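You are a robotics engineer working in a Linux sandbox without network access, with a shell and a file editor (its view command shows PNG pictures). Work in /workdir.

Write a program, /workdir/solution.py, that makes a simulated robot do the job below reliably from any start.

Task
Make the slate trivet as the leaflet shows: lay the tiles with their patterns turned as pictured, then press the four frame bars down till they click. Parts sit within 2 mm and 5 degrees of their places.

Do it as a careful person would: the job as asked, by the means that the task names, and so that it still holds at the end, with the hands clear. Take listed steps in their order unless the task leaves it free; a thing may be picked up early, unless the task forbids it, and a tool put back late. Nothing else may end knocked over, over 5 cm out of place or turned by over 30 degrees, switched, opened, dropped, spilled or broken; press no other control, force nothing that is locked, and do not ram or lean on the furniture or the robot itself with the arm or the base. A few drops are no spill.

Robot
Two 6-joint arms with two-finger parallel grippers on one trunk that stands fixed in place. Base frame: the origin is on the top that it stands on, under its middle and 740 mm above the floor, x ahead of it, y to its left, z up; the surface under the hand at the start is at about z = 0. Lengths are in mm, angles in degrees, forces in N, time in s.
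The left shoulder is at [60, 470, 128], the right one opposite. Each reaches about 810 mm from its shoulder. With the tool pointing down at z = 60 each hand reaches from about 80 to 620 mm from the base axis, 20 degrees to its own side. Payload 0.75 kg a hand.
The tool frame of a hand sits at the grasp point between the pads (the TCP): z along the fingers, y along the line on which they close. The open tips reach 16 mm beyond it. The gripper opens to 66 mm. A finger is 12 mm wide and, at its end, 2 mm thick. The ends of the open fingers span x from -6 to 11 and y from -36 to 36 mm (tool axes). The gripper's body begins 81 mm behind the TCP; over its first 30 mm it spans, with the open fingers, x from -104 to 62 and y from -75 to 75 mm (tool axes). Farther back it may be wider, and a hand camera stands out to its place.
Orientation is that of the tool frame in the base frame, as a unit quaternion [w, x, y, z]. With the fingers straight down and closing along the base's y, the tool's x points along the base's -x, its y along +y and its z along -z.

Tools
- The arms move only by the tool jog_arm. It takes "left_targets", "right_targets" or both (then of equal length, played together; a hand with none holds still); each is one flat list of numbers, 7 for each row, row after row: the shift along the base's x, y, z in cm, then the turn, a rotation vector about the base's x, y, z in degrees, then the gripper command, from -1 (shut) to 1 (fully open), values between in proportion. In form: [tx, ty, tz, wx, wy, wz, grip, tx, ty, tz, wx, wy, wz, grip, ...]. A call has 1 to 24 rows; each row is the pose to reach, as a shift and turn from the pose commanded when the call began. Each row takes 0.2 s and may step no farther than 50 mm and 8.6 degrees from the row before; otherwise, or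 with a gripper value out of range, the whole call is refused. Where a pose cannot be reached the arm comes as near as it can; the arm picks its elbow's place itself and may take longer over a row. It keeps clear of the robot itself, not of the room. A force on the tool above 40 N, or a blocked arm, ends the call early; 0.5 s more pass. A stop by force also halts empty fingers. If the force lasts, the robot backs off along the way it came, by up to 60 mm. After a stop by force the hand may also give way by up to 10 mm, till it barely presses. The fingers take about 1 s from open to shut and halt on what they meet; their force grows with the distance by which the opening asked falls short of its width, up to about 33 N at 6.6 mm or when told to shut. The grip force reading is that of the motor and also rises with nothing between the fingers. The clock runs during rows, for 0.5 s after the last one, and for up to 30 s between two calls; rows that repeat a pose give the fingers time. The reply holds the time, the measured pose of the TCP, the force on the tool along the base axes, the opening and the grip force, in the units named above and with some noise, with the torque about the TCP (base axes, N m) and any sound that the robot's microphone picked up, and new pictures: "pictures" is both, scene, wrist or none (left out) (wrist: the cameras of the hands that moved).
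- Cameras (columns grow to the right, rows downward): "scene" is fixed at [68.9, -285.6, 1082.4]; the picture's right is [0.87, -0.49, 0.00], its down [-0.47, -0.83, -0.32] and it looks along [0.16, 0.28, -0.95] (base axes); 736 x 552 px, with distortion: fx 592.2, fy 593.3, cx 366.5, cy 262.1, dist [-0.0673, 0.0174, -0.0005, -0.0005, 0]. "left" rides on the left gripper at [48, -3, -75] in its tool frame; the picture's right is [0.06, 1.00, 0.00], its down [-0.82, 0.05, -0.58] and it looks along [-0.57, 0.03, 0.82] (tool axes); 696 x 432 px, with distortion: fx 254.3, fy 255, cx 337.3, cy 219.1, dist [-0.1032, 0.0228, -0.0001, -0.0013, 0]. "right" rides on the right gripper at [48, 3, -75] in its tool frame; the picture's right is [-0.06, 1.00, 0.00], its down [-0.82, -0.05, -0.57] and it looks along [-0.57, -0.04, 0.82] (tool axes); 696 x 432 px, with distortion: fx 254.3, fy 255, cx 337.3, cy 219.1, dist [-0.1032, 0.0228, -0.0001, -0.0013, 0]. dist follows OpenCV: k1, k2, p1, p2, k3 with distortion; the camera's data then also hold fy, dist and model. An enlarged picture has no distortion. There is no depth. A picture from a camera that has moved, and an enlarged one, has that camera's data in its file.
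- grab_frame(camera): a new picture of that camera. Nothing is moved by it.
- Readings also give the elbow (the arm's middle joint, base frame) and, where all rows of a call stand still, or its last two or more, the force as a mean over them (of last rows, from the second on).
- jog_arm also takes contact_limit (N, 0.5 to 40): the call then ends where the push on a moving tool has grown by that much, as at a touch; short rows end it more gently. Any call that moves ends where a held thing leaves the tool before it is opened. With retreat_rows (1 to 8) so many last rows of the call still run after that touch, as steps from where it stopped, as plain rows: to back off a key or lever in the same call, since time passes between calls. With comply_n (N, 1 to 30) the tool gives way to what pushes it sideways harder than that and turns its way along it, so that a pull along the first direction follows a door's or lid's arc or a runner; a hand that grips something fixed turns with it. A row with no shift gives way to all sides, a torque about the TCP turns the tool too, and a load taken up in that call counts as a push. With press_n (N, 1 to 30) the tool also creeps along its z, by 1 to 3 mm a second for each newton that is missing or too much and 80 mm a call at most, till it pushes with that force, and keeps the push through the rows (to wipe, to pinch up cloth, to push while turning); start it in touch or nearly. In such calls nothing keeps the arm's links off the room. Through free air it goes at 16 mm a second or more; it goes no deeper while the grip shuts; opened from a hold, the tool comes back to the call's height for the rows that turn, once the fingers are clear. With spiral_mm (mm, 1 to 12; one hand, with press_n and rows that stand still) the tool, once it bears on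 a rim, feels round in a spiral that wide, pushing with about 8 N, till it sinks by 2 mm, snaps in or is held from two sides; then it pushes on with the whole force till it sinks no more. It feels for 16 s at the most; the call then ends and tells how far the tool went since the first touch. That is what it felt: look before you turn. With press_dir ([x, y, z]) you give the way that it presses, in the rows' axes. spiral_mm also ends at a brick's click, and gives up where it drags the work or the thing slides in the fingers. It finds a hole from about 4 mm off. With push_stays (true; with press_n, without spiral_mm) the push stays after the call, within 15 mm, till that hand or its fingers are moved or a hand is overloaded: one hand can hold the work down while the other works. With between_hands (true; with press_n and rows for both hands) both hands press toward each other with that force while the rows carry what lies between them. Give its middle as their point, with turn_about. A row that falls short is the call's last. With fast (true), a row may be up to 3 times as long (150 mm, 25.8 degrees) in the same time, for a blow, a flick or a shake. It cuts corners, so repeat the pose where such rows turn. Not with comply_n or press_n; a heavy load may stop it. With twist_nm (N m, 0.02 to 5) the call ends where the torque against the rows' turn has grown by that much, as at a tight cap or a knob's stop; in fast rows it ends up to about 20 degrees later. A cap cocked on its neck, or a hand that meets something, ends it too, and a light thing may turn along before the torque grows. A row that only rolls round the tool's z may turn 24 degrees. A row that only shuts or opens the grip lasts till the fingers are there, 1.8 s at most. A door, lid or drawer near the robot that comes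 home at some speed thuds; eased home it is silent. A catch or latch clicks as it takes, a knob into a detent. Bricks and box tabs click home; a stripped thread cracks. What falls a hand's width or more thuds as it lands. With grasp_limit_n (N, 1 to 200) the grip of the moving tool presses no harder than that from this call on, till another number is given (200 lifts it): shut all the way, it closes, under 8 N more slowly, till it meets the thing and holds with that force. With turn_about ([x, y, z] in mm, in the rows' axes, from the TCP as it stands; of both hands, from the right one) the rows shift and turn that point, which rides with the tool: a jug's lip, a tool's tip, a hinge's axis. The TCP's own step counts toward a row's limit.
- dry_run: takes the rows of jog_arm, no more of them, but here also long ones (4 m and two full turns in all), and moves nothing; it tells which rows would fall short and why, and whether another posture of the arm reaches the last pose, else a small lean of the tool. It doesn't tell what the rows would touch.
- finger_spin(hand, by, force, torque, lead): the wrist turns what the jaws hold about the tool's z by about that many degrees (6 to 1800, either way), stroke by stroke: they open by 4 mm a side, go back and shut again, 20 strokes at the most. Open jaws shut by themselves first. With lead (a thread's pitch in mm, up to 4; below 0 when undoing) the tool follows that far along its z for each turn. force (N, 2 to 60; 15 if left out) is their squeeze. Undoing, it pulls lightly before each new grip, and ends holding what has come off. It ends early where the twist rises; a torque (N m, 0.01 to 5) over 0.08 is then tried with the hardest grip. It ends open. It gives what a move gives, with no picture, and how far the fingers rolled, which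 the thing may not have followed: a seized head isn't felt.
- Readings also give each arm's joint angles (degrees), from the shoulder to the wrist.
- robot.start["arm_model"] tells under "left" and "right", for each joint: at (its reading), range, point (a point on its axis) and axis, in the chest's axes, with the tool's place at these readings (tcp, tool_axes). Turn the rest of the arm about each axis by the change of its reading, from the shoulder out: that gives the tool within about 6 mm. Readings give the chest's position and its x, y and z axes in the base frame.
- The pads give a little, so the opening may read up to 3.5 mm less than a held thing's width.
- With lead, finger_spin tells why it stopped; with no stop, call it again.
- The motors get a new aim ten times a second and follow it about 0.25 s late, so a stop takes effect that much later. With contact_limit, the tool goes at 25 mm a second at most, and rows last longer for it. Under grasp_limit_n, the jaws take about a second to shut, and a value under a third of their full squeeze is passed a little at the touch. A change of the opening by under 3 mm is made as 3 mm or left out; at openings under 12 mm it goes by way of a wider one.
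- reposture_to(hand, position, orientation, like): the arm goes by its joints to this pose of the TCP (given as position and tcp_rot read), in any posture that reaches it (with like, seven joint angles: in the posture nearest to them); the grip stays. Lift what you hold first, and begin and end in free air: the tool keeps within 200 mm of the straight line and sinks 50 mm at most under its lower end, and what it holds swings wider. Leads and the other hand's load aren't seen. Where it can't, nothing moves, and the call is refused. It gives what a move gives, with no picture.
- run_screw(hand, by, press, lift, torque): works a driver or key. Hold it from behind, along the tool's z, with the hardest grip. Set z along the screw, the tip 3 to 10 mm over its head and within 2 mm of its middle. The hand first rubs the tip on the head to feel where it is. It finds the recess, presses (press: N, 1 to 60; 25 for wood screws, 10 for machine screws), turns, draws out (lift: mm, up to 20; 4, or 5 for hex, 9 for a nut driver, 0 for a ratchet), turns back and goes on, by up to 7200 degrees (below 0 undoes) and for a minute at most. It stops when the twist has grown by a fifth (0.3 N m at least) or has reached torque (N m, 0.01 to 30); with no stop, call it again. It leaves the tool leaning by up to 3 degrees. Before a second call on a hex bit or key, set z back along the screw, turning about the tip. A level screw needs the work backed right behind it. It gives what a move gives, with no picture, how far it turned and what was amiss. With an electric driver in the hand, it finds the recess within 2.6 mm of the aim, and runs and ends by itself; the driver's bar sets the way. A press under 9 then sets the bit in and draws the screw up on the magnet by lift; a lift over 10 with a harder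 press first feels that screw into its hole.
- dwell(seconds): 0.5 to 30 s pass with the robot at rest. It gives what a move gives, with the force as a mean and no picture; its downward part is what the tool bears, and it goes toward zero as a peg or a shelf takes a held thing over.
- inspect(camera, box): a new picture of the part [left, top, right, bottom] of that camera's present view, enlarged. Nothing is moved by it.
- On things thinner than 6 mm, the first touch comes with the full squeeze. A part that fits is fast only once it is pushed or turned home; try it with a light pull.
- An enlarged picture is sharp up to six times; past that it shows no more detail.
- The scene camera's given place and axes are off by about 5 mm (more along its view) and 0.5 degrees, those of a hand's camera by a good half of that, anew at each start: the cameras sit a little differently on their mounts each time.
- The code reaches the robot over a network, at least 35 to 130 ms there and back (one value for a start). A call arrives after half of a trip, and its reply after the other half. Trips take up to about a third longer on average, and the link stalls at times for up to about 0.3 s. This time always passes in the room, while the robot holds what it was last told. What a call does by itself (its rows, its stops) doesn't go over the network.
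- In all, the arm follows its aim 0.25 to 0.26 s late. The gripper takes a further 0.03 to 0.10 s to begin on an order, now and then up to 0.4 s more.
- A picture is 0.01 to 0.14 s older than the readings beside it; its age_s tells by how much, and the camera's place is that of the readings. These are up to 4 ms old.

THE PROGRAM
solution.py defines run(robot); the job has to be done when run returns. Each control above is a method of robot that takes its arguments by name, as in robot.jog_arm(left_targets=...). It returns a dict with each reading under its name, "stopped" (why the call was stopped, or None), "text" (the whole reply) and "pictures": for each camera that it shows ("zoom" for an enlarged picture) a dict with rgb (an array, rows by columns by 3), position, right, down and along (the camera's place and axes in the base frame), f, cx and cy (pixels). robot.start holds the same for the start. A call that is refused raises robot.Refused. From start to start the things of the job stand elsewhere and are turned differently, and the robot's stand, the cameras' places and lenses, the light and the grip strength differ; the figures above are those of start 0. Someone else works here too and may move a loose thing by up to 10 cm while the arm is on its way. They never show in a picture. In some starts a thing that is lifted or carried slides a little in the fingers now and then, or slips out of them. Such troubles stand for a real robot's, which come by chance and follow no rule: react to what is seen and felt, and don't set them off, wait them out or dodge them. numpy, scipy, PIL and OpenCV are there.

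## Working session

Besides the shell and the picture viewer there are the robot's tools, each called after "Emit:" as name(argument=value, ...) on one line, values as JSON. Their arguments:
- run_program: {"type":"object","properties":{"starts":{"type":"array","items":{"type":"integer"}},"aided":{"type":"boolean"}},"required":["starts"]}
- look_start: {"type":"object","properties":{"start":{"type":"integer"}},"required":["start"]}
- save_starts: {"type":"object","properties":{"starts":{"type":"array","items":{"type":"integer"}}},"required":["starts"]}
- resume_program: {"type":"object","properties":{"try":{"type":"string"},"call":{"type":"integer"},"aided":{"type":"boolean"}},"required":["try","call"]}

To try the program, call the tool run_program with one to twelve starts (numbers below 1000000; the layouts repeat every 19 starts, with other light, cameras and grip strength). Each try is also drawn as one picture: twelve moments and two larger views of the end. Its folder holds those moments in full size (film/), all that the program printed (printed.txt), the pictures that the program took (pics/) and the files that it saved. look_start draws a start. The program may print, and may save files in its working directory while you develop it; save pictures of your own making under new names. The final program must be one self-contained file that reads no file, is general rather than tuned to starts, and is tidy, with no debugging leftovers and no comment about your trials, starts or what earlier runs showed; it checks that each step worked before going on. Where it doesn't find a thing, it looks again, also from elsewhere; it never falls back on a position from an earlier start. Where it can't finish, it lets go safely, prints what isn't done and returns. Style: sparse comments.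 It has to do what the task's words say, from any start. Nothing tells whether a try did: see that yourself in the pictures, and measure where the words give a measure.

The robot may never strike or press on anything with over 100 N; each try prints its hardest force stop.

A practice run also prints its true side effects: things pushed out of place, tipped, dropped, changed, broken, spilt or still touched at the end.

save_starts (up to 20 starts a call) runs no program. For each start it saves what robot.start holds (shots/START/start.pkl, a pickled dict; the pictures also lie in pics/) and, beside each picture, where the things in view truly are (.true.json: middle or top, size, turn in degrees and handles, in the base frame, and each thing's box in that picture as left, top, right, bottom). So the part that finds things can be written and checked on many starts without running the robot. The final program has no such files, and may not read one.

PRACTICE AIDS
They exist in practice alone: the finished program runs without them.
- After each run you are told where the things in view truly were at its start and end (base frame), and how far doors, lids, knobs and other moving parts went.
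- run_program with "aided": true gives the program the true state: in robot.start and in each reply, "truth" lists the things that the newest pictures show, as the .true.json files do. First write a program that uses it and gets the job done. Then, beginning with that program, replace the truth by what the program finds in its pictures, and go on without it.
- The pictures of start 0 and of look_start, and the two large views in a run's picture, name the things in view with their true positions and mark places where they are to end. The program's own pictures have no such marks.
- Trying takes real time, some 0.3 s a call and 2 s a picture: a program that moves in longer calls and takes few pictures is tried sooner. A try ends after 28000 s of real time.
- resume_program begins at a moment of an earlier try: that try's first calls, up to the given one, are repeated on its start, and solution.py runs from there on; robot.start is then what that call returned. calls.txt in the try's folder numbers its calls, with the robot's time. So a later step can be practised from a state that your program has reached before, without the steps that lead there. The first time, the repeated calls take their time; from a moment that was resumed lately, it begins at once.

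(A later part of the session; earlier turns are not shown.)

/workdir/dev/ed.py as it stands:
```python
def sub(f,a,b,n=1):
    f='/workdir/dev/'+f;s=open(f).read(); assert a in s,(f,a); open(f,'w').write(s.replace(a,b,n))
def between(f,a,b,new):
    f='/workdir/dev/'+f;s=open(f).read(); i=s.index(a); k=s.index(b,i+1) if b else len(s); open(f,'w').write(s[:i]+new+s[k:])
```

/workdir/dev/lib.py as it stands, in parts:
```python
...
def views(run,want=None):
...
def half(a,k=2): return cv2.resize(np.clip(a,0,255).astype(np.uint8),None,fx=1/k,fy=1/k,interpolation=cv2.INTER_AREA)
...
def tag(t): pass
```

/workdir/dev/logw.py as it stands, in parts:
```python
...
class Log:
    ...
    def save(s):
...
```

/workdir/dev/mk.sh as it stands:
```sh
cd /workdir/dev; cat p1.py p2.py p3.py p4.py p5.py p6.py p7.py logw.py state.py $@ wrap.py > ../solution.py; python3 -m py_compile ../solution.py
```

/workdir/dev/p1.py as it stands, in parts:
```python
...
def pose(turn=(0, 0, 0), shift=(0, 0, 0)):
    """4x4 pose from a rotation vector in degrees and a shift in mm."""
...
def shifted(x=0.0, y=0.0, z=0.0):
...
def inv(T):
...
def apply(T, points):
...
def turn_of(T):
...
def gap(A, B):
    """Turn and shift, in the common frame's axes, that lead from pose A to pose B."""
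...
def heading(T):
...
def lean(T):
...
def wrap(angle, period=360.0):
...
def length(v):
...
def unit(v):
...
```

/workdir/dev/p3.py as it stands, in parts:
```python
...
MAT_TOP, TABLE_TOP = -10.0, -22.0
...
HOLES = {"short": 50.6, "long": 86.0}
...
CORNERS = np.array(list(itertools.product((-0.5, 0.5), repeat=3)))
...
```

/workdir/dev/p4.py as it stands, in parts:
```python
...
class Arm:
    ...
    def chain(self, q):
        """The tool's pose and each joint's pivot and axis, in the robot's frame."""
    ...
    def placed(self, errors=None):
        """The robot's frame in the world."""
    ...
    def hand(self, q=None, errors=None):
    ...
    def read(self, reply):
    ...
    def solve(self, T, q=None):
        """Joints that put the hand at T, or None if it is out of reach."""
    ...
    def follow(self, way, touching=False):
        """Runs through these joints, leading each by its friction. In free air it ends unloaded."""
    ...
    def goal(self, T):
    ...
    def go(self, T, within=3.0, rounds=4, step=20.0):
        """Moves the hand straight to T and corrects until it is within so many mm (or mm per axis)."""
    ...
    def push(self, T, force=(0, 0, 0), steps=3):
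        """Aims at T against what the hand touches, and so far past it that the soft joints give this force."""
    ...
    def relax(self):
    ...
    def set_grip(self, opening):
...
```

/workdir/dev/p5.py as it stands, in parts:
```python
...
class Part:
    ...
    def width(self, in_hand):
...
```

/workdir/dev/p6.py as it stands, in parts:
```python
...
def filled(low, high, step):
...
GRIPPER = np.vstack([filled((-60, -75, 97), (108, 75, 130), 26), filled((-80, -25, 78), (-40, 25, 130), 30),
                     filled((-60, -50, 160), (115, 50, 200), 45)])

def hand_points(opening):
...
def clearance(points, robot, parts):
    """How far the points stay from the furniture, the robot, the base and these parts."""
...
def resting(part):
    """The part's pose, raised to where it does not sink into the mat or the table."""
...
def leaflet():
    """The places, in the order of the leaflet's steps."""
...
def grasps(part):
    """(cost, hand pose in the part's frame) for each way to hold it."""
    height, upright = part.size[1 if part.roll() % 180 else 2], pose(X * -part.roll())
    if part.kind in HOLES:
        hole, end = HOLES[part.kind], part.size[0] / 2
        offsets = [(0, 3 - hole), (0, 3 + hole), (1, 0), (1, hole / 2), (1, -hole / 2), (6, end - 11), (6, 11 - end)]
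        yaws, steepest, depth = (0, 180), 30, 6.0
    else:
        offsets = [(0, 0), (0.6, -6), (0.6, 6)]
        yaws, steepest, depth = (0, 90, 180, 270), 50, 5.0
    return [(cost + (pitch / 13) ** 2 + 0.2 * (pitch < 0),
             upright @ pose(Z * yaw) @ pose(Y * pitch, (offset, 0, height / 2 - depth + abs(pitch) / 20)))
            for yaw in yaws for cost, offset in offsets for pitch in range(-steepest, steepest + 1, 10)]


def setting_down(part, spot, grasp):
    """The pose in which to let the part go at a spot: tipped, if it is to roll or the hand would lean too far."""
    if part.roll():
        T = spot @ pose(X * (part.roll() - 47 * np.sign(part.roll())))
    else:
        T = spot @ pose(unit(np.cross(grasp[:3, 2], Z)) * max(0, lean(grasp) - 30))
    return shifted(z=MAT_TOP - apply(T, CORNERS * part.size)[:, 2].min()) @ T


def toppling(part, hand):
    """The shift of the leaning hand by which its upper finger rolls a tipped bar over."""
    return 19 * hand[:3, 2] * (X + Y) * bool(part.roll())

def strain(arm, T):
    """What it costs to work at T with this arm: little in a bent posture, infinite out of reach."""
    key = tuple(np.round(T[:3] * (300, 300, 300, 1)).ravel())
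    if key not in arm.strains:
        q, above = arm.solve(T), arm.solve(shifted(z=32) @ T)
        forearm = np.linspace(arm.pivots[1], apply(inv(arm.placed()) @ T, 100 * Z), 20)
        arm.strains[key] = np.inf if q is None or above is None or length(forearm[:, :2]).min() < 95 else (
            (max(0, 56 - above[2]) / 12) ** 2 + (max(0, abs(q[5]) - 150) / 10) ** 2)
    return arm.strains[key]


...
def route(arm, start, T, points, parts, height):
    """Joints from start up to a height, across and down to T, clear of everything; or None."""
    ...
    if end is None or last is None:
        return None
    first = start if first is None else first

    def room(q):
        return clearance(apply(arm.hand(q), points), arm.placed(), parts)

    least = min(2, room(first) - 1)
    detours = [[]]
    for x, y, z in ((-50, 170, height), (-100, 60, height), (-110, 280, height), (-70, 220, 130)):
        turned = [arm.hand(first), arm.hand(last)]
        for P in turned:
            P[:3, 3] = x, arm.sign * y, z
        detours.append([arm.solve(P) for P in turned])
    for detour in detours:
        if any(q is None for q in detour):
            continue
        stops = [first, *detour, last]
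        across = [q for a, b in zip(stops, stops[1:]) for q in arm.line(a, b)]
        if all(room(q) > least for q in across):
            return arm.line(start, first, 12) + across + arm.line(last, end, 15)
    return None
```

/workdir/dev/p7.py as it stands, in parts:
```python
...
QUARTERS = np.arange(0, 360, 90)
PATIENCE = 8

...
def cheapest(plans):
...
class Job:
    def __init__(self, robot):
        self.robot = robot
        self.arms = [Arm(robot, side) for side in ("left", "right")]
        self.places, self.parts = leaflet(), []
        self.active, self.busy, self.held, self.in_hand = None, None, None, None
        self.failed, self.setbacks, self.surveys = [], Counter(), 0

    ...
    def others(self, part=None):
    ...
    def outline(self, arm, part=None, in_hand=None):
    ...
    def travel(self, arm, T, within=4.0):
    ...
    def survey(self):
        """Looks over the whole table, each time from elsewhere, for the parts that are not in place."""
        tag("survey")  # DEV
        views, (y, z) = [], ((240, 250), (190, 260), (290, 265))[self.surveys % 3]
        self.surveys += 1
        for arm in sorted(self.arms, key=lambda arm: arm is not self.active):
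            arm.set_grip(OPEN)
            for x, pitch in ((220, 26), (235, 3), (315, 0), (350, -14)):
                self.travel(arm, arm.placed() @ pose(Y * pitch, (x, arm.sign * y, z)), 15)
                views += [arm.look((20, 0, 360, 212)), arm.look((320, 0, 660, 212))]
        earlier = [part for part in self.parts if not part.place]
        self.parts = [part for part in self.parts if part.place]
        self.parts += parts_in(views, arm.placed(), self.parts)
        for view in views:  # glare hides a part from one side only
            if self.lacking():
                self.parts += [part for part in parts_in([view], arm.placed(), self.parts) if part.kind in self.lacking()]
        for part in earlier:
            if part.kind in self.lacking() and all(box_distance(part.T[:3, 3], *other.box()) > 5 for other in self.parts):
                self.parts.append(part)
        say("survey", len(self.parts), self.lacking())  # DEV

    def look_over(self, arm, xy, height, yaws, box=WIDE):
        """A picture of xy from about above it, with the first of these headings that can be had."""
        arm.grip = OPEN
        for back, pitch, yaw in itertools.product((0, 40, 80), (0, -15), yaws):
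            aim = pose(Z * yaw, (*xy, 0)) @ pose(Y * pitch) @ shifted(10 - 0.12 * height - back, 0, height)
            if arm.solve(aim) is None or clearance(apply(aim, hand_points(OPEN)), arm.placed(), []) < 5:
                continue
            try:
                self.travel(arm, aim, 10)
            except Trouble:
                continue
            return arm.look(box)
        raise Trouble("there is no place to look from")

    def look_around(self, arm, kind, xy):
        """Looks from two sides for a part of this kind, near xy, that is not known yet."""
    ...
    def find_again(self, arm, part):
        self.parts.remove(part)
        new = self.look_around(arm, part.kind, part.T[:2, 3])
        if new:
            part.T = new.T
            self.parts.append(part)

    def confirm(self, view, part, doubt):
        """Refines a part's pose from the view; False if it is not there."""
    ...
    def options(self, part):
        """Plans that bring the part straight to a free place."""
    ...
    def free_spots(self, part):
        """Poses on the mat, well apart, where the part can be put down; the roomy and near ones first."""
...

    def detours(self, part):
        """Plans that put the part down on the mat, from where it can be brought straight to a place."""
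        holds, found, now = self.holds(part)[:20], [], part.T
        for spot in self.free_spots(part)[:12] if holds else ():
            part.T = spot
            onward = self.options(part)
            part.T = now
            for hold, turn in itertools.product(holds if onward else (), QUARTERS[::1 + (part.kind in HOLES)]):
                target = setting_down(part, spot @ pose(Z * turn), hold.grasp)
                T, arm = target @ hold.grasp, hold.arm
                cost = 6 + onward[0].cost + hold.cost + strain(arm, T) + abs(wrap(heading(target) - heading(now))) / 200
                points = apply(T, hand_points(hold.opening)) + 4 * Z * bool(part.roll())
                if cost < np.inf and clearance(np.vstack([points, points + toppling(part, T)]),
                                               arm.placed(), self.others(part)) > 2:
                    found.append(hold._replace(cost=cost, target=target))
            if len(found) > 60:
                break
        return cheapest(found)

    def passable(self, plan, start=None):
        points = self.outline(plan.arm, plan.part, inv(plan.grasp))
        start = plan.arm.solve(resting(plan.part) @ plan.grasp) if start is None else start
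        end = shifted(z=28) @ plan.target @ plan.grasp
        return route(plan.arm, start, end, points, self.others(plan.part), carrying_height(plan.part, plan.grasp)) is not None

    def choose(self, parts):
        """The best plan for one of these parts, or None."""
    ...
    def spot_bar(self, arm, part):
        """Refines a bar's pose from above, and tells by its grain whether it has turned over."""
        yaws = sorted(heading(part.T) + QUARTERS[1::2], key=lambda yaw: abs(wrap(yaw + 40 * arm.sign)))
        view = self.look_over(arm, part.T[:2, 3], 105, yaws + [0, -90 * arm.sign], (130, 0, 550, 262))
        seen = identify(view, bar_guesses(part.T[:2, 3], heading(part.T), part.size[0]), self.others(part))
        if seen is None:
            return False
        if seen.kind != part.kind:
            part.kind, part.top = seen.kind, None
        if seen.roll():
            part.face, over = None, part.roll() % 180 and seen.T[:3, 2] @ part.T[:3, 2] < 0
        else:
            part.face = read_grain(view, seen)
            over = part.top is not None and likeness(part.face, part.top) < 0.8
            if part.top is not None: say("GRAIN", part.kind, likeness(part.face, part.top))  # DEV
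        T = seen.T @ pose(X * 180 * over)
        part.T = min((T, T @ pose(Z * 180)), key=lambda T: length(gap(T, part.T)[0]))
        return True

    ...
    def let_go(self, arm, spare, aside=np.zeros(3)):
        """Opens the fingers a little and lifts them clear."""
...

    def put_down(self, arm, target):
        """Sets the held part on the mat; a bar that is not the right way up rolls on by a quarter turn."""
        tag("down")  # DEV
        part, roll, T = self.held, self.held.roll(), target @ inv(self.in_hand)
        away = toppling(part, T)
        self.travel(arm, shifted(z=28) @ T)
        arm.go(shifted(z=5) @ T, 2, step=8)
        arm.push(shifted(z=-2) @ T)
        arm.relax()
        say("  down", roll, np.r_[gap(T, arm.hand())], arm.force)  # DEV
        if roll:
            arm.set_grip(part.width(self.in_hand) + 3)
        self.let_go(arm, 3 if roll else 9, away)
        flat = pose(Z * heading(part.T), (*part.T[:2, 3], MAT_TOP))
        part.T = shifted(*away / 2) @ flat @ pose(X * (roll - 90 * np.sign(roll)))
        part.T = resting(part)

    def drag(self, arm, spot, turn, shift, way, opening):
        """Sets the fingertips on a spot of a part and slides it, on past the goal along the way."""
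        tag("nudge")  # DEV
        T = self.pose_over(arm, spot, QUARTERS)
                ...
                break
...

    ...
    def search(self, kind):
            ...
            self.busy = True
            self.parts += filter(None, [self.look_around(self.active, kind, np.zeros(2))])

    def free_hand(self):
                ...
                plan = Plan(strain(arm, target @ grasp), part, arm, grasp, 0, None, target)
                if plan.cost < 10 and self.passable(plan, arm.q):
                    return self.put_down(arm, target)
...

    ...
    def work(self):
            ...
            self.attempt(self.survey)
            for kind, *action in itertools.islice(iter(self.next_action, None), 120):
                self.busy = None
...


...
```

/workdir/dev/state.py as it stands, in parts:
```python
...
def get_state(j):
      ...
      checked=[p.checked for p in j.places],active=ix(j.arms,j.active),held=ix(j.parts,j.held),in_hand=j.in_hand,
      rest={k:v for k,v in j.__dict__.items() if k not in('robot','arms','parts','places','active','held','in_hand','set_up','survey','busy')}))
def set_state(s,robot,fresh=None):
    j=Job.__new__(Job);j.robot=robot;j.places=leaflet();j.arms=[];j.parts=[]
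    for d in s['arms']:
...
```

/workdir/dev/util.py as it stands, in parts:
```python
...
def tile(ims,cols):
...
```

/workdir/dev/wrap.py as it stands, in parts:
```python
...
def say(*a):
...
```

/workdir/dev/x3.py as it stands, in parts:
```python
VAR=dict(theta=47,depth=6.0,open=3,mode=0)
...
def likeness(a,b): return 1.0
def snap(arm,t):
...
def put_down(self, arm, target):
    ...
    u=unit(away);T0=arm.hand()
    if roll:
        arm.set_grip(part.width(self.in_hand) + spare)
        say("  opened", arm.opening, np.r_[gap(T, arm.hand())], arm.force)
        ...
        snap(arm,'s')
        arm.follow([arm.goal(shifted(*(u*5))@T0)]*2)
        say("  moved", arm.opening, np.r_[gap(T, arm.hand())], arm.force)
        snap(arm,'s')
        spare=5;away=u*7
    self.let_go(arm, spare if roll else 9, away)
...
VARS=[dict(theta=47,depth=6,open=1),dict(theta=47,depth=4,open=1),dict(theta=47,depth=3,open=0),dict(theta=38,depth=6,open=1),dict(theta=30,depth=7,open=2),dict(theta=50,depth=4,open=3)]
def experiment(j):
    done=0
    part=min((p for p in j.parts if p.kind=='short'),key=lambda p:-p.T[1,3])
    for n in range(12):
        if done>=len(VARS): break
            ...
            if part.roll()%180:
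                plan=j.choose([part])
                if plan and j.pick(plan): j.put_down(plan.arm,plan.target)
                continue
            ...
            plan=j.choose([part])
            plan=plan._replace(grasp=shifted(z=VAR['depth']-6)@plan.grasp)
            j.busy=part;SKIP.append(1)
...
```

View /workdir/tmp/a.png

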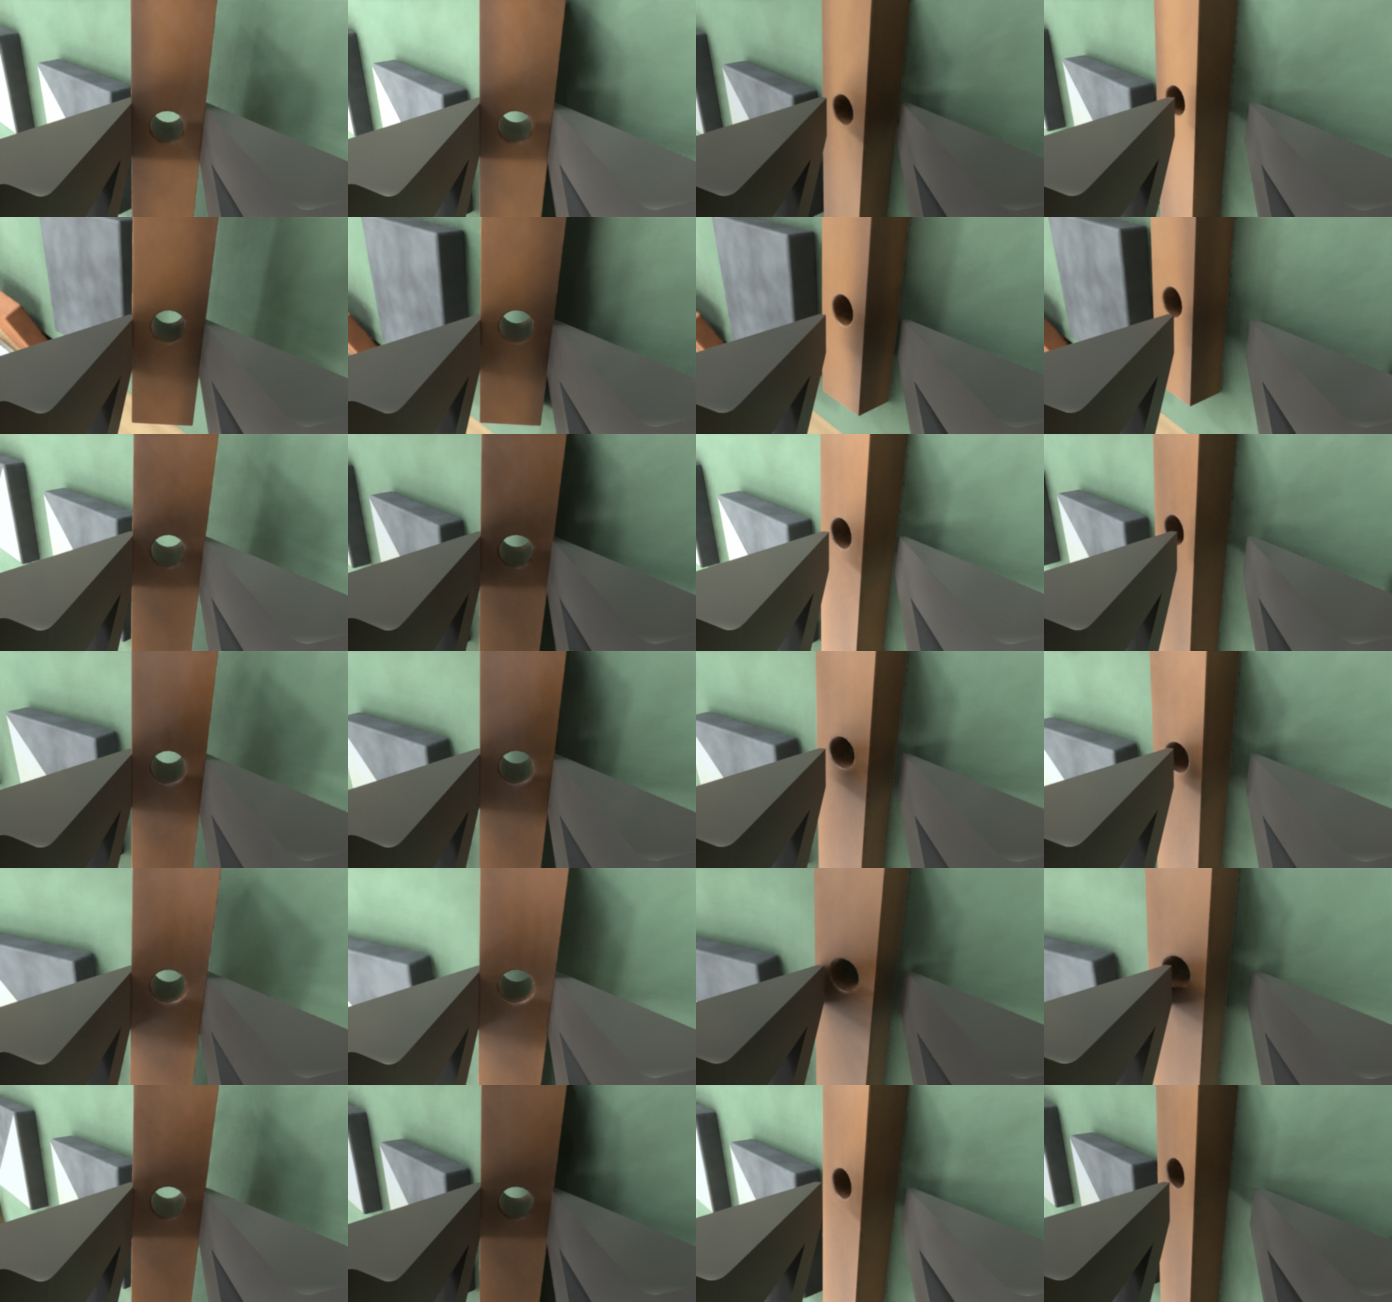

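```bash
cd /workdir/dev; python3 - <<'E'
from ed import *
between('x3.py',"VARS=[","def experiment","""VARS=[dict(theta=60,depth=4,open=1),dict(theta=60,depth=3,open=2),dict(theta=58,depth=4,open=2),dict(theta=62,depth=3.5,open=2),dict(theta=60,depth=4,open=3),dict(theta=60,depth=3,open=3)]
""")
sub('x3.py',"for n in range(12)","for n in range(16)")
sub('x3.py',"""        arm.follow([arm.goal(shifted(*(u*5))@T0)]*2)
""","""        arm.follow([arm.goal(shifted(*(T0[:3,2]*8))@arm.hand())]*2)
""")
sub('x3.py',"spare=5;away=u*7","spare=5;away=u*2")
sub('x3.py',"            plan=j.choose([part])\n            plan=plan._replace","            plan=next(p for p in j.detours(part) if p.target[1,3]>300 and (p.target@p.grasp)[1,2]>0.5 and j.passable(p))\n            plan=plan._replace")
E
sh mk.sh R.py x3.py
```

```text
(no output)
```

Emit:
resume_program(try="023_start49", call=61)

```text
start 49: the program ran to its end; ended at 518 s after 196 calls; force stops 0; side effects: none; picture: runs/025_start49/film.png
truly, at the start (base frame, mm): corner tile middle [373.0, 180.0, 17.0], turned 2.0 degrees; rust tile middle [202.0, 300.0, 17.0], turned 177.0 degrees; rust tile middle [360.0, -271.0, 17.0], turned -13.0 degrees; corner tile middle [402.0, -194.0, 17.0], turned 93.0 degrees; gray tile middle [453.0, 262.0, 17.0], turned -87.0 degrees; half sun tile middle [480.0, -261.0, 17.0], turned 113.0 degrees; half sun tile middle [286.0, 259.0, 17.0], turned -158.0 degrees; gray tile middle [300.0, -397.0, 5.0], turned 75.0 degrees; corner tile middle [432.0, -391.0, 11.0], turned 18.0 degrees; rust tile middle [498.0, 184.0, 16.0], turned 176.0 degrees; rust tile middle [477.0, -184.0, 17.0], turned -127.0 degrees; corner tile middle [373.0, 262.0, 17.0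], turned -86.0 degrees; long frame bar middle [223.0, 140.0, 18.0], turned -90.0 degrees; long frame bar middle [190.0, -144.0, 16.0], turned -98.0 degrees; short frame bar middle [466.0, 374.0, 16.0], turned 55.0 degrees; short frame bar middle [375.0, -335.0, 18.0], turned -90.0 degrees
truly, at the end (base frame, mm): corner tile middle [373.0, 180.0, 17.0], turned 2.0 degrees; rust tile middle [202.0, 300.0, 17.0], turned 177.0 degrees; rust tile middle [360.0, -271.0, 17.0], turned -14.0 degrees; corner tile middle [402.0, -194.0, 17.0], turned 93.0 degrees; gray tile middle [453.0, 262.0, 17.0], turned -87.0 degrees; half sun tile middle [480.0, -261.0, 17.0], turned 113.0 degrees; half sun tile middle [286.0, 259.0, 17.0], turned -158.0 degrees; gray tile middle [300.0, -397.0, 5.0], turned 75.0 degrees; corner tile middle [431.0, -392.0, 11.0], turned 18.0 degrees; rust tile middle [499.0, 184.0, 16.0], turned 177.0 degrees; rust tile middle [477.0, -184.0, 17.0], turned -127.0 degrees; corner tile middle [373.0, 262.0, 17.0], turned -86.0 degrees; long frame bar middle [223.0, 140.0, 18.0], turned -90.0 degrees; long frame bar middle [189.0, -143.0, 16.0], turned -98.0 degrees; short frame bar middle [389.0, 323.0, 20.0], turned 6.0 degrees; short frame bar middle [375.0, -335.0, 18.0], turned -90.0 degrees
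V 0 short left [ 10. 320.] FLAT False [ -0.6 -18.2  -2.4]
V 1 short left [ 10. 320.] ok True [ 1.3 -2.7  1.9]
V 2 short left [ 10. 320.] FLAT False [  0.1 -17.3  -2.3]
V 3 short left [ 10. 320.] FLAT False [ -0.1 -17.8  -2.8]
V 4 short left [ 10. 320.] ok True [ 2.5 -0.6  1.8]
V 5 short left [ 10. 320.] ok True [-2.9 -2.5  1.9]
```

```bash
cd /workdir/dev; grep -v "  base\|hold\|fingers\|errors\|GRAIN\|  part" ../runs/025_start49/say.txt | cut -c1-150; python3 - <<'E'
from lib import *
V=views('/workdir/runs/025_start49',('s',))
save('a',tile([half(v.rgb,2) for v in V],4))
E
```

```text
[68]   grasp [ 0.07  0.39 -0.1  -0.99  0.73 -0.1 ] [ 0.7  0.2 -1.5]
[69]   width 15.5 [-0.01  0.53 -0.11 -1.33  0.6   0.03] [-0.6 -0.1  0. ]
[72]   above 180 60.000980613633665 [-0.04  0.07 -0.02 -0.95 -0.26  9.08] [-0.5  0.2  0. ]
[74]   pushed 180 [-0.08 -0.39  0.05  0.24  0.27 -0.88] [-4.2  0.8  8.9]
[75]   down 180 [-0.08 -0.5   0.11  0.47  0.26 -0.79] [-1.1 -0.4  2.9]
[77]   opened 18.5 [-0.33 -0.4   0.05  0.33 -0.23  0.6 ] [-0.7 -1.2  0.8]
[79]   moved 18.5 [-0.17 -0.9   0.31  2.04  7.46  4.22] [ 0.   0.6 -0.4]
[88] found again short [ 11.33 310.5   -4.42] [ -0.57 -18.18] 2 49
[88] RESULT 0 0
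[96]   grasp [-0.12  0.07  0.19  0.82 -0.67  0.51] [ 0.9 -0.9 -0.7]
[97]   width 15.5 [-0.12  0.07  0.19  0.82 -0.77  0.61] [ 0.1 -0.1  0.8]
[102]   above -180 60.000028026155015 [-0.33  0.17  0.09 -1.35 -0.75  8.94] [-1.3 -0.2  0.3]
[104]   pushed -180 [-0.1  -0.21  0.21  1.17 -0.32 -1.46] [-2.7  0.5  2.3]
[105]   down -180 [-0.1  -0.2   0.21  1.36 -0.32 -1.36] [-0.3 -0.4  1. ]
[107]   opened 19.5 [-0.46 -0.21  0.21  1.47 -0.72 -0.05] [-0.5 -0.1  1. ]
[109]   moved 19.5 [-0.1  -0.01  0.09  0.56  7.48  0.66] [-0.4 -0.2 -0.4]
[115] RESULT 1 -90
[125]   grasp [-0.   -0.15 -0.52 -0.16  0.81  0.  ] [ 1.5  0.  -0.5]
[126]   width 11.1 [-0.12 -0.15 -0.29 -0.27  0.55  0.1 ] [1.  0.  0.4]
[129]   above -90 47.00015973133279 [-0.14 -0.16  0.09 -0.99 -0.28  8.44] [ 0.3  0.2 -0.8]
[130]   pushed -90 [-0.41 -0.17  0.25  0.61 -0.74  0.42] [-4.   1.  10.8]
[131]   down -90 [-0.29 -0.05  0.19  1.02 -1.    0.88] [ 0.6 -0.3  0. ]
[132]   opened 15.1 [-0.45 -0.26  0.04  1.36 -1.11  1.01] [0.7 0.  0.6]
[141]   grasp [ 0.18  0.41 -0.05 -0.83 -1.37  0.87] [ 1.1 -0.4  1.1]
[142]   width 15.5 [ 0.07  0.18 -0.17 -0.06 -1.89  0.75] [ 0.4 -1.  -0.7]
[147]   above 180 58.00017933221143 [ 0.18 -0.18  0.23  0.05  0.81  7.41] [ 2.3  0.2 -0.5]
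[149]   pushed 180 [-0.11 -0.27  0.18  1.7  -0.16 -1.3 ] [-2.3  0.2  2. ]
[150]   down 180 [-0.11 -0.27  0.18  1.8  -0.16 -1.21] [-0.9 -0.3 -0.6]
[152]   opened 18.5 [-0.36 -0.17  0.12  1.66 -0.85  0.38] [-0.5  0.4  0.2]
[154]   moved 18.5 [-0.36 -0.49  0.28  2.12  6.39  3.07] [ 0.4 -0.4 -0.6]
[163] found again short [ 12.55 309.77  -4.32] [  0.15 -17.3 ] 2 52
[163] RESULT 2 0
[169]   grasp [-0.15 -0.2   0.17  1.71  0.67 -0.14] [-0.2 -0.7 -0.2]
[170]   width 15.5 [-0.16 -0.08  0.05  1.48  0.47 -0.12] [ 1.9 -0.6  0.1]
[173]   above 180 62.00003358875053 [-0.02 -0.16 -0.17  1.72  0.57  7.99] [-0.8 -0.2 -1.3]
[175]   pushed 180 [ 0.05 -0.5   0.09 -0.16  0.48 -0.07] [-1.1  1.8  9.6]
[176]   down 180 [ 0.05 -0.5   0.09 -0.17  0.59  0.33] [ 0.5 -0.1 -0.3]
[178]   opened 19.5 [ 0.21 -1.13 -0.06  0.45  0.39  0.84] [ 0.3  0.1 -0.3]
[180]   moved 19.5 [ 0.07 -0.97 -0.06  0.1   8.22  5.31] [ 0.8  0.5 -1.8]
[189] found again short [  9.9  311.14  -4.79] [ -0.05 -17.79] 2 51
[189] RESULT 3 0
[196]   grasp [-0.06 -0.03 -0.1   0.66  1.03 -0.34] [-0.1  0.2  0.1]
[197]   width 15.5 [-0.06 -0.03 -0.1   0.66  0.74 -0.24] [-0.8 -0.3  0.5]
[202]   above -180 60.000004862261335 [-0.17 -0.12  0.45  1.21  0.12  7.49] [-0.7 -0.8  1.1]
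[204]   pushed -180 [ 0.16  0.    0.02  0.09 -0.06 -1.19] [-2.3  0.5  0.7]
[205]   down -180 [ 0.16  0.1  -0.04  0.15 -0.04 -1.09] [0.2 0.4 0.1]
[207]   opened 20.4 [ 0.06  0.    0.02  0.39 -0.26 -0.67] [0.  0.1 1.1]
[209]   moved 20.6 [ 0.06 -0.01 -0.24 -0.62  5.64  2.34] [ 0.   0.1 -1.3]
[215] RESULT 4 -90
[224]   grasp [-0.07  0.15  0.03  0.67  0.6  -0.55] [ 0.1 -0.7 -0.9]
[225]   width 11.1 [ 0.05  0.14  0.03  0.77  0.94 -0.54] [0.9 0.6 0.5]
[228]   above -90 47.00017015093475 [0.02 0.13 0.21 0.32 0.25 7.13] [-1.   0.4 -0.3]
[229]   pushed -90 [-0.29  0.07  0.27  0.51 -0.2  -0.07] [-1.6  1.8  7.8]
[230]   down -90 [-0.29  0.01  0.42  0.75 -0.32  0.23] [-0.4  0.4 -0.4]
[231]   opened 15.1 [-0.4  -0.08  0.21  0.74 -0.41  0.35] [ 1.2 -0.1 -0.1]
[240]   grasp [ 0.02 -0.3   0.05  0.12  0.06  0.7 ] [-0.9  0.2  0.1]
[241]   width 15.3 [ 0.02 -0.19  0.05  0.08  0.14  1.23] [-1.5  1.1 -0.4]
[244]   above -180 60.000179197155155 [ 0.11 -0.17 -0.11  0.25  0.4   7.25] [ 0.2 -0.4 -0.8]
[246]   pushed -180 [-0.18 -0.07 -0.24 -0.32  0.27 -1.19] [-0.1  1.   4. ]
[247]   down -180 [-0.33 -0.08 -0.24 -0.31  0.17 -0.85] [-0.5 -0.2 -0.8]
[249]   opened 20.6 [-0.43 -0.08 -0.24 -0.4  -0.13 -0.41] [-1.5 -1.8 -1. ]
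[251]   moved 20.4 [-0.41 -0.22 -0.33  2.38  7.52  4.66] [ 0.3 -0.2 -0.8]
[257] RESULT 5 -90
```

View /workdir/tmp/a.png

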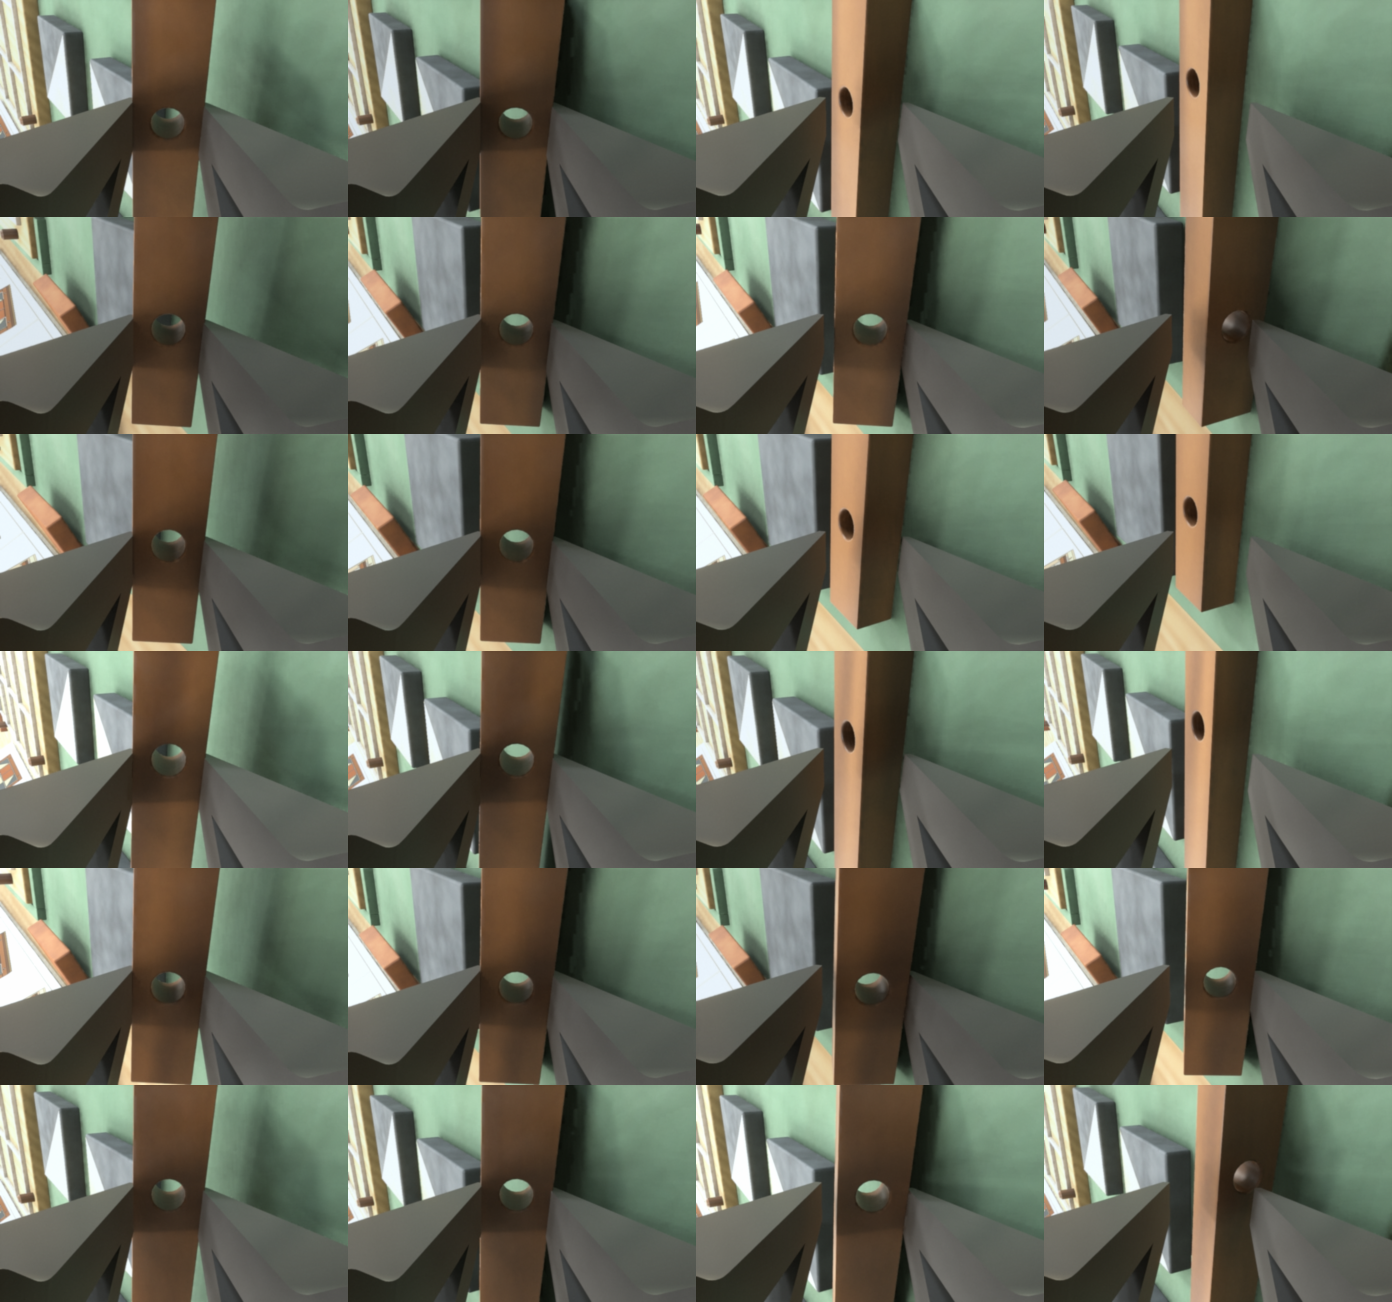

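```bash
cd /workdir/dev; python3 - <<'E'
from ed import *
between('x3.py',"    if roll:\n        arm.set_grip","    flat = ","""    w=part.width(self.in_hand)
    if big:
        step,late=VAR['step'],VAR['late']
        pts=[u*step*k for k in range(1,late+3)]
        pts+=[pts[-1]+u*5+Z*8,pts[-1]+u*8+Z*16]
        start,targets=arm.chain(arm.aim)[0],[];off=arm.aim-arm.q
        for k,p in enumerate(pts):
            aim=arm.goal(shifted(*p)@T0)+off
            turn,shift=gap(start,arm.chain(aim)[0]);targets+=[*(shift/10),*turn,(arm.grip if k<late else w+spare)/33-1]
        r=self.robot.jog_arm(**{arm.side+'_targets':[float(v) for v in targets]});arm.aim=aim;arm.read(r);arm.grip=w+spare
        say('  swept',r['stopped'],np.r_[gap(T,arm.hand())])
        if r['stopped']: arm.aim,arm.slack,arm.bias=arm.q,np.zeros(6),np.zeros(6)
        snap(arm,'s')
        part.T=T0@self.in_hand;self.held=None;away=u*2*(step*late+6)
    else:
        if roll: arm.set_grip(w+spare)
        self.let_go(arm, spare if roll else 9, away)
""")
between('x3.py',"VARS=[","def experiment","""VARS=[dict(theta=50,depth=5,open=4,step=12,late=0),dict(theta=50,depth=5,open=4,step=12,late=1),dict(theta=50,depth=4,open=4,step=8,late=1),dict(theta=47,depth=6,open=4,step=12,late=1),dict(theta=52,depth=4,open=6,step=10,late=2),dict(theta=50,depth=5,open=4,step=6,late=1),dict(theta=50,depth=5,open=4,step=12,late=1),dict(theta=50,depth=5,open=4,step=8,late=1)]
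""")
sub('x3.py',"for n in range(16)","for n in range(20)")
sub('x3.py',"p.target[1,3]>300 and (p.target@p.grasp)[1,2]>0.5","p.target[1,3]>300 and (p.target@p.grasp)[1,2]>0.5")
sub('x3.py',"            plan=plan._replace(grasp=shifted(z=VAR['depth']-6)@plan.grasp)","            plan=plan._replace(grasp=shifted(z=VAR['depth']-6)@plan.grasp,target=shifted(y=-8)@plan.target)")
E
sh mk.sh R.py x3.py
```

```text
(no output)
```

Emit:
resume_program(try="023_start49", call=61)

```text
start 49: the program ran to its end; ended at 643 s after 244 calls; force stops 0; side effects: none; picture: runs/026_start49/film.png
truly, at the start (base frame, mm): corner tile middle [373.0, 180.0, 17.0], turned 2.0 degrees; rust tile middle [202.0, 300.0, 17.0], turned 177.0 degrees; rust tile middle [360.0, -271.0, 17.0], turned -13.0 degrees; corner tile middle [402.0, -194.0, 17.0], turned 93.0 degrees; gray tile middle [453.0, 262.0, 17.0], turned -87.0 degrees; half sun tile middle [480.0, -261.0, 17.0], turned 113.0 degrees; half sun tile middle [286.0, 259.0, 17.0], turned -158.0 degrees; gray tile middle [300.0, -397.0, 5.0], turned 75.0 degrees; corner tile middle [432.0, -391.0, 11.0], turned 18.0 degrees; rust tile middle [498.0, 184.0, 16.0], turned 176.0 degrees; rust tile middle [477.0, -184.0, 17.0], turned -127.0 degrees; corner tile middle [373.0, 262.0, 17.0], turned -86.0 degrees; long frame bar middle [223.0, 140.0, 18.0], turned -90.0 degrees; long frame bar middle [190.0, -144.0, 16.0], turned -98.0 degrees; short frame bar middle [466.0, 374.0, 16.0], turned 55.0 degrees; short frame bar middle [375.0, -335.0, 18.0], turned -90.0 degrees
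truly, at the end (base frame, mm): corner tile middle [373.0, 180.0, 17.0], turned 2.0 degrees; rust tile middle [202.0, 300.0, 17.0], turned 177.0 degrees; rust tile middle [360.0, -271.0, 17.0], turned -14.0 degrees; corner tile middle [402.0, -194.0, 17.0], turned 93.0 degrees; gray tile middle [453.0, 262.0, 17.0], turned -87.0 degrees; half sun tile middle [480.0, -261.0, 17.0], turned 113.0 degrees; half sun tile middle [286.0, 259.0, 17.0], turned -158.0 degrees; gray tile middle [300.0, -397.0, 5.0], turned 75.0 degrees; corner tile middle [431.0, -392.0, 11.0], turned 17.0 degrees; rust tile middle [499.0, 184.0, 15.0], turned 177.0 degrees; rust tile middle [477.0, -184.0, 17.0], turned -127.0 degrees; corner tile middle [373.0, 262.0, 17.0], turned -86.0 degrees; long frame bar middle [223.0, 140.0, 18.0], turned -90.0 degrees; long frame bar middle [189.0, -143.0, 16.0], turned -98.0 degrees; short frame bar middle [391.0, 302.0, 18.0], turned -90.0 degrees; short frame bar middle [375.0, -335.0, 18.0], turned -90.0 degrees
V 0 short left [ 10. 312.] FLAT True [ -0.1 -11.8  -0.7]
V 1 short left [ 10. 312.] FLAT False [ -1.4 -23.7  -1.4]
V 2 short left [ 10. 312.] ok True [-2.7 -5.1  1.8]
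V 3 short left [ 10. 312.] ok True [-0.1 -8.7  1.9]
V 4 short left [ 10. 312.] FLAT False [ -0.5 -20.7  -2.5]
V 5 short left [ 10. 312.] FLAT False [ -0.7 -17.4  -2.7]
V 6 short left [ 10. 312.] ok True [-3.9 -7.5  1.7]
V 7 short left [ 10. 312.] FLAT False [ -1.  -21.1  -0.8]
```

```bash
cd /workdir/dev; cp p6.py p6_v6.py; cp p7.py p7_v6.py; python3 - <<'E'
from ed import *
sub('p6.py',"filled((-60, -50, 160), (115, 50, 200), 45)])","filled((-60, -50, 160), (115, 50, 200), 45), filled((-35, -35, 235), (35, 35, 270), 45)])")
sub('p6.py',"yaws, steepest, depth = (0, 180), 30, 6.0","yaws, steepest, depth = (0, 180), 30, 3.0 if abs(part.roll()) == 180 else 6.0")
between('p6.py',"def setting_down","def strain",'''def setting_down(part, spot, grasp):
    """The pose in which to let the part go at a spot: tipped, if it is to roll on or the hand would lean too far."""
    if part.roll():
        past_balance = 60 if abs(part.roll()) == 180 else 47
        T = spot @ pose(X * (part.roll() - past_balance * np.sign(part.roll())))
    else:
        T = spot @ pose(unit(np.cross(grasp[:3, 2], Z)) * max(0, lean(grasp) - 30))
    return shifted(z=MAT_TOP - apply(T, CORNERS * part.size)[:, 2].min()) @ T


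''')
between('p6.py',"    detours = [[]]","    for detour in detours","""    ends, detours = (arm.hand(first), arm.hand(last)), [[]]
    for x, y, z in ((-50, 170, height), (-100, 60, height), (-110, 280, height), (-70, 220, 130)):
        detours.append([arm.solve(shifted(*((x, arm.sign * y, z) - P[:3, 3])) @ P) for P in ends])
    for ahead in (-90, -50):  # out from the trunk first
        detours.append([arm.solve(shifted(x=max(0, ahead - P[0, 3])) @ P) for P in ends])
""")
sub('p7.py',"PATIENCE = 8","PATIENCE = 12")
sub('p7.py',"None), 120)","None), 200)")
sub('p7.py',"likeness(part.face, part.top) < 0.8","likeness(part.face, part.top) < 0.88")
between('p7.py',"    def detours","    def passable",'''    def room_to_set(self, plan):
        """Whether the hand has room to put the part down on the mat and let it go."""
        rolled = bool(plan.part.roll())
        points = apply(plan.target @ plan.grasp, hand_points(plan.part.width(inv(plan.grasp)) + (3 if rolled else 9)))
        return clearance(points + 2 * rolled * Z, plan.arm.placed(), self.others(plan.part)) > 2

    def detours(self, part):
        """Plans that put the part down on the mat, from where it can be brought straight to a place."""
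        holds, found, now, tried = self.holds(part)[:20], [], part.T, 0
        for spot in self.free_spots(part) if holds else ():
            plans = [hold._replace(target=setting_down(part, spot @ pose(Z * turn), hold.grasp))
                     for hold in holds for turn in QUARTERS[::1 + (part.kind in HOLES)]]
            plans = list(filter(self.room_to_set, plans))
            part.T = spot
            onward = self.options(part) if plans else []
            part.T, tried = now, tried + bool(plans)
            for plan in plans if onward else ():
                cost = 6 + onward[0].cost + plan.cost + abs(wrap(heading(plan.target) - heading(now))) / 200
                cost += strain(plan.arm, plan.target @ plan.grasp)
                found += [plan._replace(cost=cost)] * int(cost < np.inf)
            if len(found) > 60 or tried == 12:
                break
        return cheapest(found)

''')
between('p7.py',"    def put_down","    def drag",'''    def put_down(self, arm, target):
        """Sets the held part on the mat; a bar that is not the right way up rolls on by a quarter turn."""
        tag("down")  # DEV
        part, roll, T = self.held, self.held.roll(), target @ inv(self.in_hand)
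        self.travel(arm, shifted(z=28) @ T)
        arm.go(shifted(z=6) @ T, 2, step=8)
        arm.push(shifted(z=-2) @ T, steps=5)
        arm.relax()
        say("  down", roll, np.r_[gap(T, arm.hand())], arm.force)  # DEV
        self.let_go(arm, 3 if roll else 9)
        part.T = pose(Z * heading(part.T), (*part.T[:2, 3], MAT_TOP)) @ pose(X * (roll - 90 * np.sign(roll)))
        part.T = resting(part)

''')
sub('p7.py',"if plan.cost < 10 and self.passable(plan, arm.q):","if plan.cost < 10 and self.room_to_set(plan) and self.passable(plan, arm.q):")
# remember the grain of bars that were lost from sight
sub('p7.py',"self.places, self.parts = leaflet(), []","self.places, self.parts, self.lost = leaflet(), [], []")
sub('p7.py',"""                self.parts.append(part)
        say("survey\"""","""                self.parts.append(part)
        self.recall(earlier)
        say("survey\"""")
sub('p7.py',"    def look_over(self",'''    def recall(self, earlier):
        """Hands the grain of each bar as it was known on to the one found nearest to it."""
        pairs = [(length(old.T[:3, 3] - new.T[:3, 3]), old, new) for old in earlier + self.lost
                 for new in self.parts if new.kind == old.kind and not new.place]
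        self.lost, matched = earlier + self.lost, []
        for _, old, new in cheapest(pairs):
            if old in self.lost and new not in matched:
                new.top = old.top
                self.lost.remove(old)
                matched.append(new)

    def look_over(self''')
sub('p7.py',"""        self.parts.remove(part)
        new = self.look_around(arm, part.kind, part.T[:2, 3])
        if new:
            part.T = new.T
            self.parts.append(part)
""","""        self.parts.remove(part)
        self.lost.append(part)
        new = self.look_around(arm, part.kind, part.T[:2, 3])
        if new:
            part.T = new.T
            self.parts.append(self.lost.pop())
""")
sub('p7.py',"""            self.parts += filter(None, [self.look_around(self.active, kind, np.zeros(2))])
""","""            earlier = [part for part in self.parts if not part.place]
            self.parts += filter(None, [self.look_around(self.active, kind, np.zeros(2))])
            self.recall(earlier)
""")
sub('state.py',"'survey','busy')","'survey','busy','lost')")
sub('state.py',"j.places=leaflet();","j.places=leaflet();j.lost=[];")
E
cat > ty2.py <<'E'
from lib import *
import time,sys
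np.set_printoptions(precision=0,suppress=True,linewidth=170)
S=pickle.load(open('/workdir/runs/021_start39/states.pkl','rb'))
j=set_state(S[1383],None);a=j.active
print(route(a,a.q,a.placed()@a.rest,j.outline(a),j.others(),50) is not None)
import re
for st in sys.argv[1:]:
    run='/workdir/runs/021_start'+st;S=pickle.load(open(run+'/states.pkl','rb'))
    call=int(re.search(r'\[(\d+)\] TAKE short',open(run+'/say.txt').read()).group(1))
    j=set_state(S[call],None)
    for p in j.parts:
        if p.kind in HOLES and not p.place and not p.roll():
            T=p.T;p.T=T@pose(X*180);t=time.time();b=j.choose([p])
            print(st,p.kind,T[:2,3],b and (b.arm.side,round(b.cost,1),b.target[:2,3],(b.target@b.grasp)[:3,2]*10,turn_of(b.grasp).round(),b.grasp[0,3].round()),round(time.time()-t,1),flush=True)
            p.T=T
E
(python3 ty2.py 38 39 40 41 > /tmp/a1 2>&1 &  python3 ty2.py 44 45 49 50 > /tmp/a2 2>&1; wait); cat /tmp/a1 /tmp/a2 | sed 's/np.float64//g; s/array//g'
```

```text
True
38 short [106. 365.] ('left', (7.9), ([-130.,  140.]), ([-9.,  2.,  5.]), ([179.,  -0., -16.]), (54.0)) 11.1
38 short [ -48. -422.] ('right', (7.8), ([-130.,  140.]), ([-9.,  0.,  5.]), ([-180.,   -0.,   -0.]), (-48.0)) 8.0
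38 long [-157. -140.] ('right', (6.3), ([-150.,  -60.]), ([-9.,  0.,  5.]), ([   0., -180.,    0.]), (83.0)) 16.3
38 long [-169.  289.] ('left', (7.6), ([-150.,  140.]), ([-9.,  0.,  5.]), ([ -0., 180.,   0.]), (0.0)) 7.2
39 short [ 72. 393.] ('left', (6.8), ([-50., 300.]), ([0., 9., 5.]), ([-180.,   -0.,   -0.]), (54.0)) 6.2
39 short [  30. -205.] ('right', (8.2), ([ -70., -300.]), ([-0., -9.,  5.]), ([ -0., 180.,   0.]), (-54.0)) 4.5
39 long [-159. -142.] ('right', (7.2), ([-130.,  -60.]), ([-9.,  0.,  5.]), ([ -0., 180.,   0.]), (-89.0)) 10.1
39 long [-165.  199.] ('left', (7.2), ([-130.,   80.]), ([-9.,  0.,  5.]), ([-180.,   -0.,   -0.]), (89.0)) 9.9
40 short [ 61. 355.] ('left', (7.4), ([-150.,  180.]), ([-9.,  0.,  5.]), ([180.,   0.,   0.]), (54.0)) 11.3
40 short [ -92. -365.] ('right', (8.1), ([ -50., -320.]), ([-0., -9.,  5.]), ([ -0., 180.,   0.]), (48.0)) 8.2
40 long [-164. -170.] ('left', (6.3), ([-150.,   40.]), ([-9.,  0.,  5.]), ([180.,   0.,   0.]), (-83.0)) 15.6
40 long [-214.  172.] ('left', (7.4), ([-150.,  100.]), ([-9.,  0.,  5.]), ([-180.,   -0.,   -0.]), (89.0)) 8.5
41 short [ 60. 340.] ('left', (8.9), ([ 10., 300.]), ([0., 9., 5.]), ([   0., -180.,    0.]), (-54.0)) 6.0
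41 short [ -70. -338.] ('right', (8.5), ([ -10., -300.]), ([-0., -9.,  5.]), ([ -0., 180.,   0.]), (48.0)) 5.2
41 long [-160.  138.] ('left', (7.4), ([-150.,  120.]), ([-9.,  0.,  5.]), ([-180.,   -0.,   -0.]), (89.0)) 8.8
41 long [-181. -151.] ('right', (6.3), ([-130.,  -60.]), ([-9.,  0.,  5.]), ([-180.,   -0.,   -0.]), (-83.0)) 7.9
True
44 short [-16. 378.] ('left', (7.1), ([-10., 320.]), ([0., 9., 5.]), ([-180.,   -0.,   -0.]), (54.0)) 8.9
44 long [-141.  297.] ('left', (7.2), ([-150.,  -20.]), ([-9.,  0.,  5.]), ([   0., -180.,    0.]), (-89.0)) 11.8
45 short [ 13. 374.] ('left', (7.0), ([-10., 300.]), ([0., 9., 5.]), ([-180.,   -0.,   -0.]), (54.0)) 5.3
45 short [  -6. -336.] ('right', (7.4), ([-130.,   20.]), ([-9.,  0.,  5.]), ([-180.,   -0.,   -0.]), (-48.0)) 5.7
45 long [-144. -203.] ('right', (6.3), ([-130.,   60.]), ([-9.,  0.,  5.]), ([-180.,   -0.,   -0.]), (-83.0)) 16.1
45 long [-158.  140.] ('left', (6.3), ([-150.,   60.]), ([-9.,  0.,  5.]), ([180.,   0.,   0.]), (-83.0)) 7.2
49 short [ 85. 375.] ('left', (7.4), ([-50., 300.]), ([0., 9., 5.]), ([-180.,   -0.,   -0.]), (-48.0)) 8.7
49 short [  -5. -337.] ('right', (7.7), ([ -10., -320.]), ([-0., -9.,  5.]), ([-180.,   -0.,   -0.]), (54.0)) 7.5
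49 long [-158.  141.] ('left', (6.2), ([-130.,    0.]), ([-9.,  0.,  5.]), ([ -0., 180.,   0.]), (83.0)) 14.2
49 long [-191. -145.] ('right', (6.3), ([-130.,  -40.]), ([-9.,  0.,  5.]), ([-180.,   -0.,   -0.]), (-83.0)) 10.5
50 short [  -5. -336.] ('right', (7.9), ([-150., -160.]), ([-9.,  0.,  5.]), ([ -0., 180.,   0.]), (-54.0)) 9.8
50 long [-160.  140.] ('left', (7.7), ([-150.,   60.]), ([-9.,  0.,  5.]), ([ -0., 180.,   0.]), (83.0)) 15.5
```

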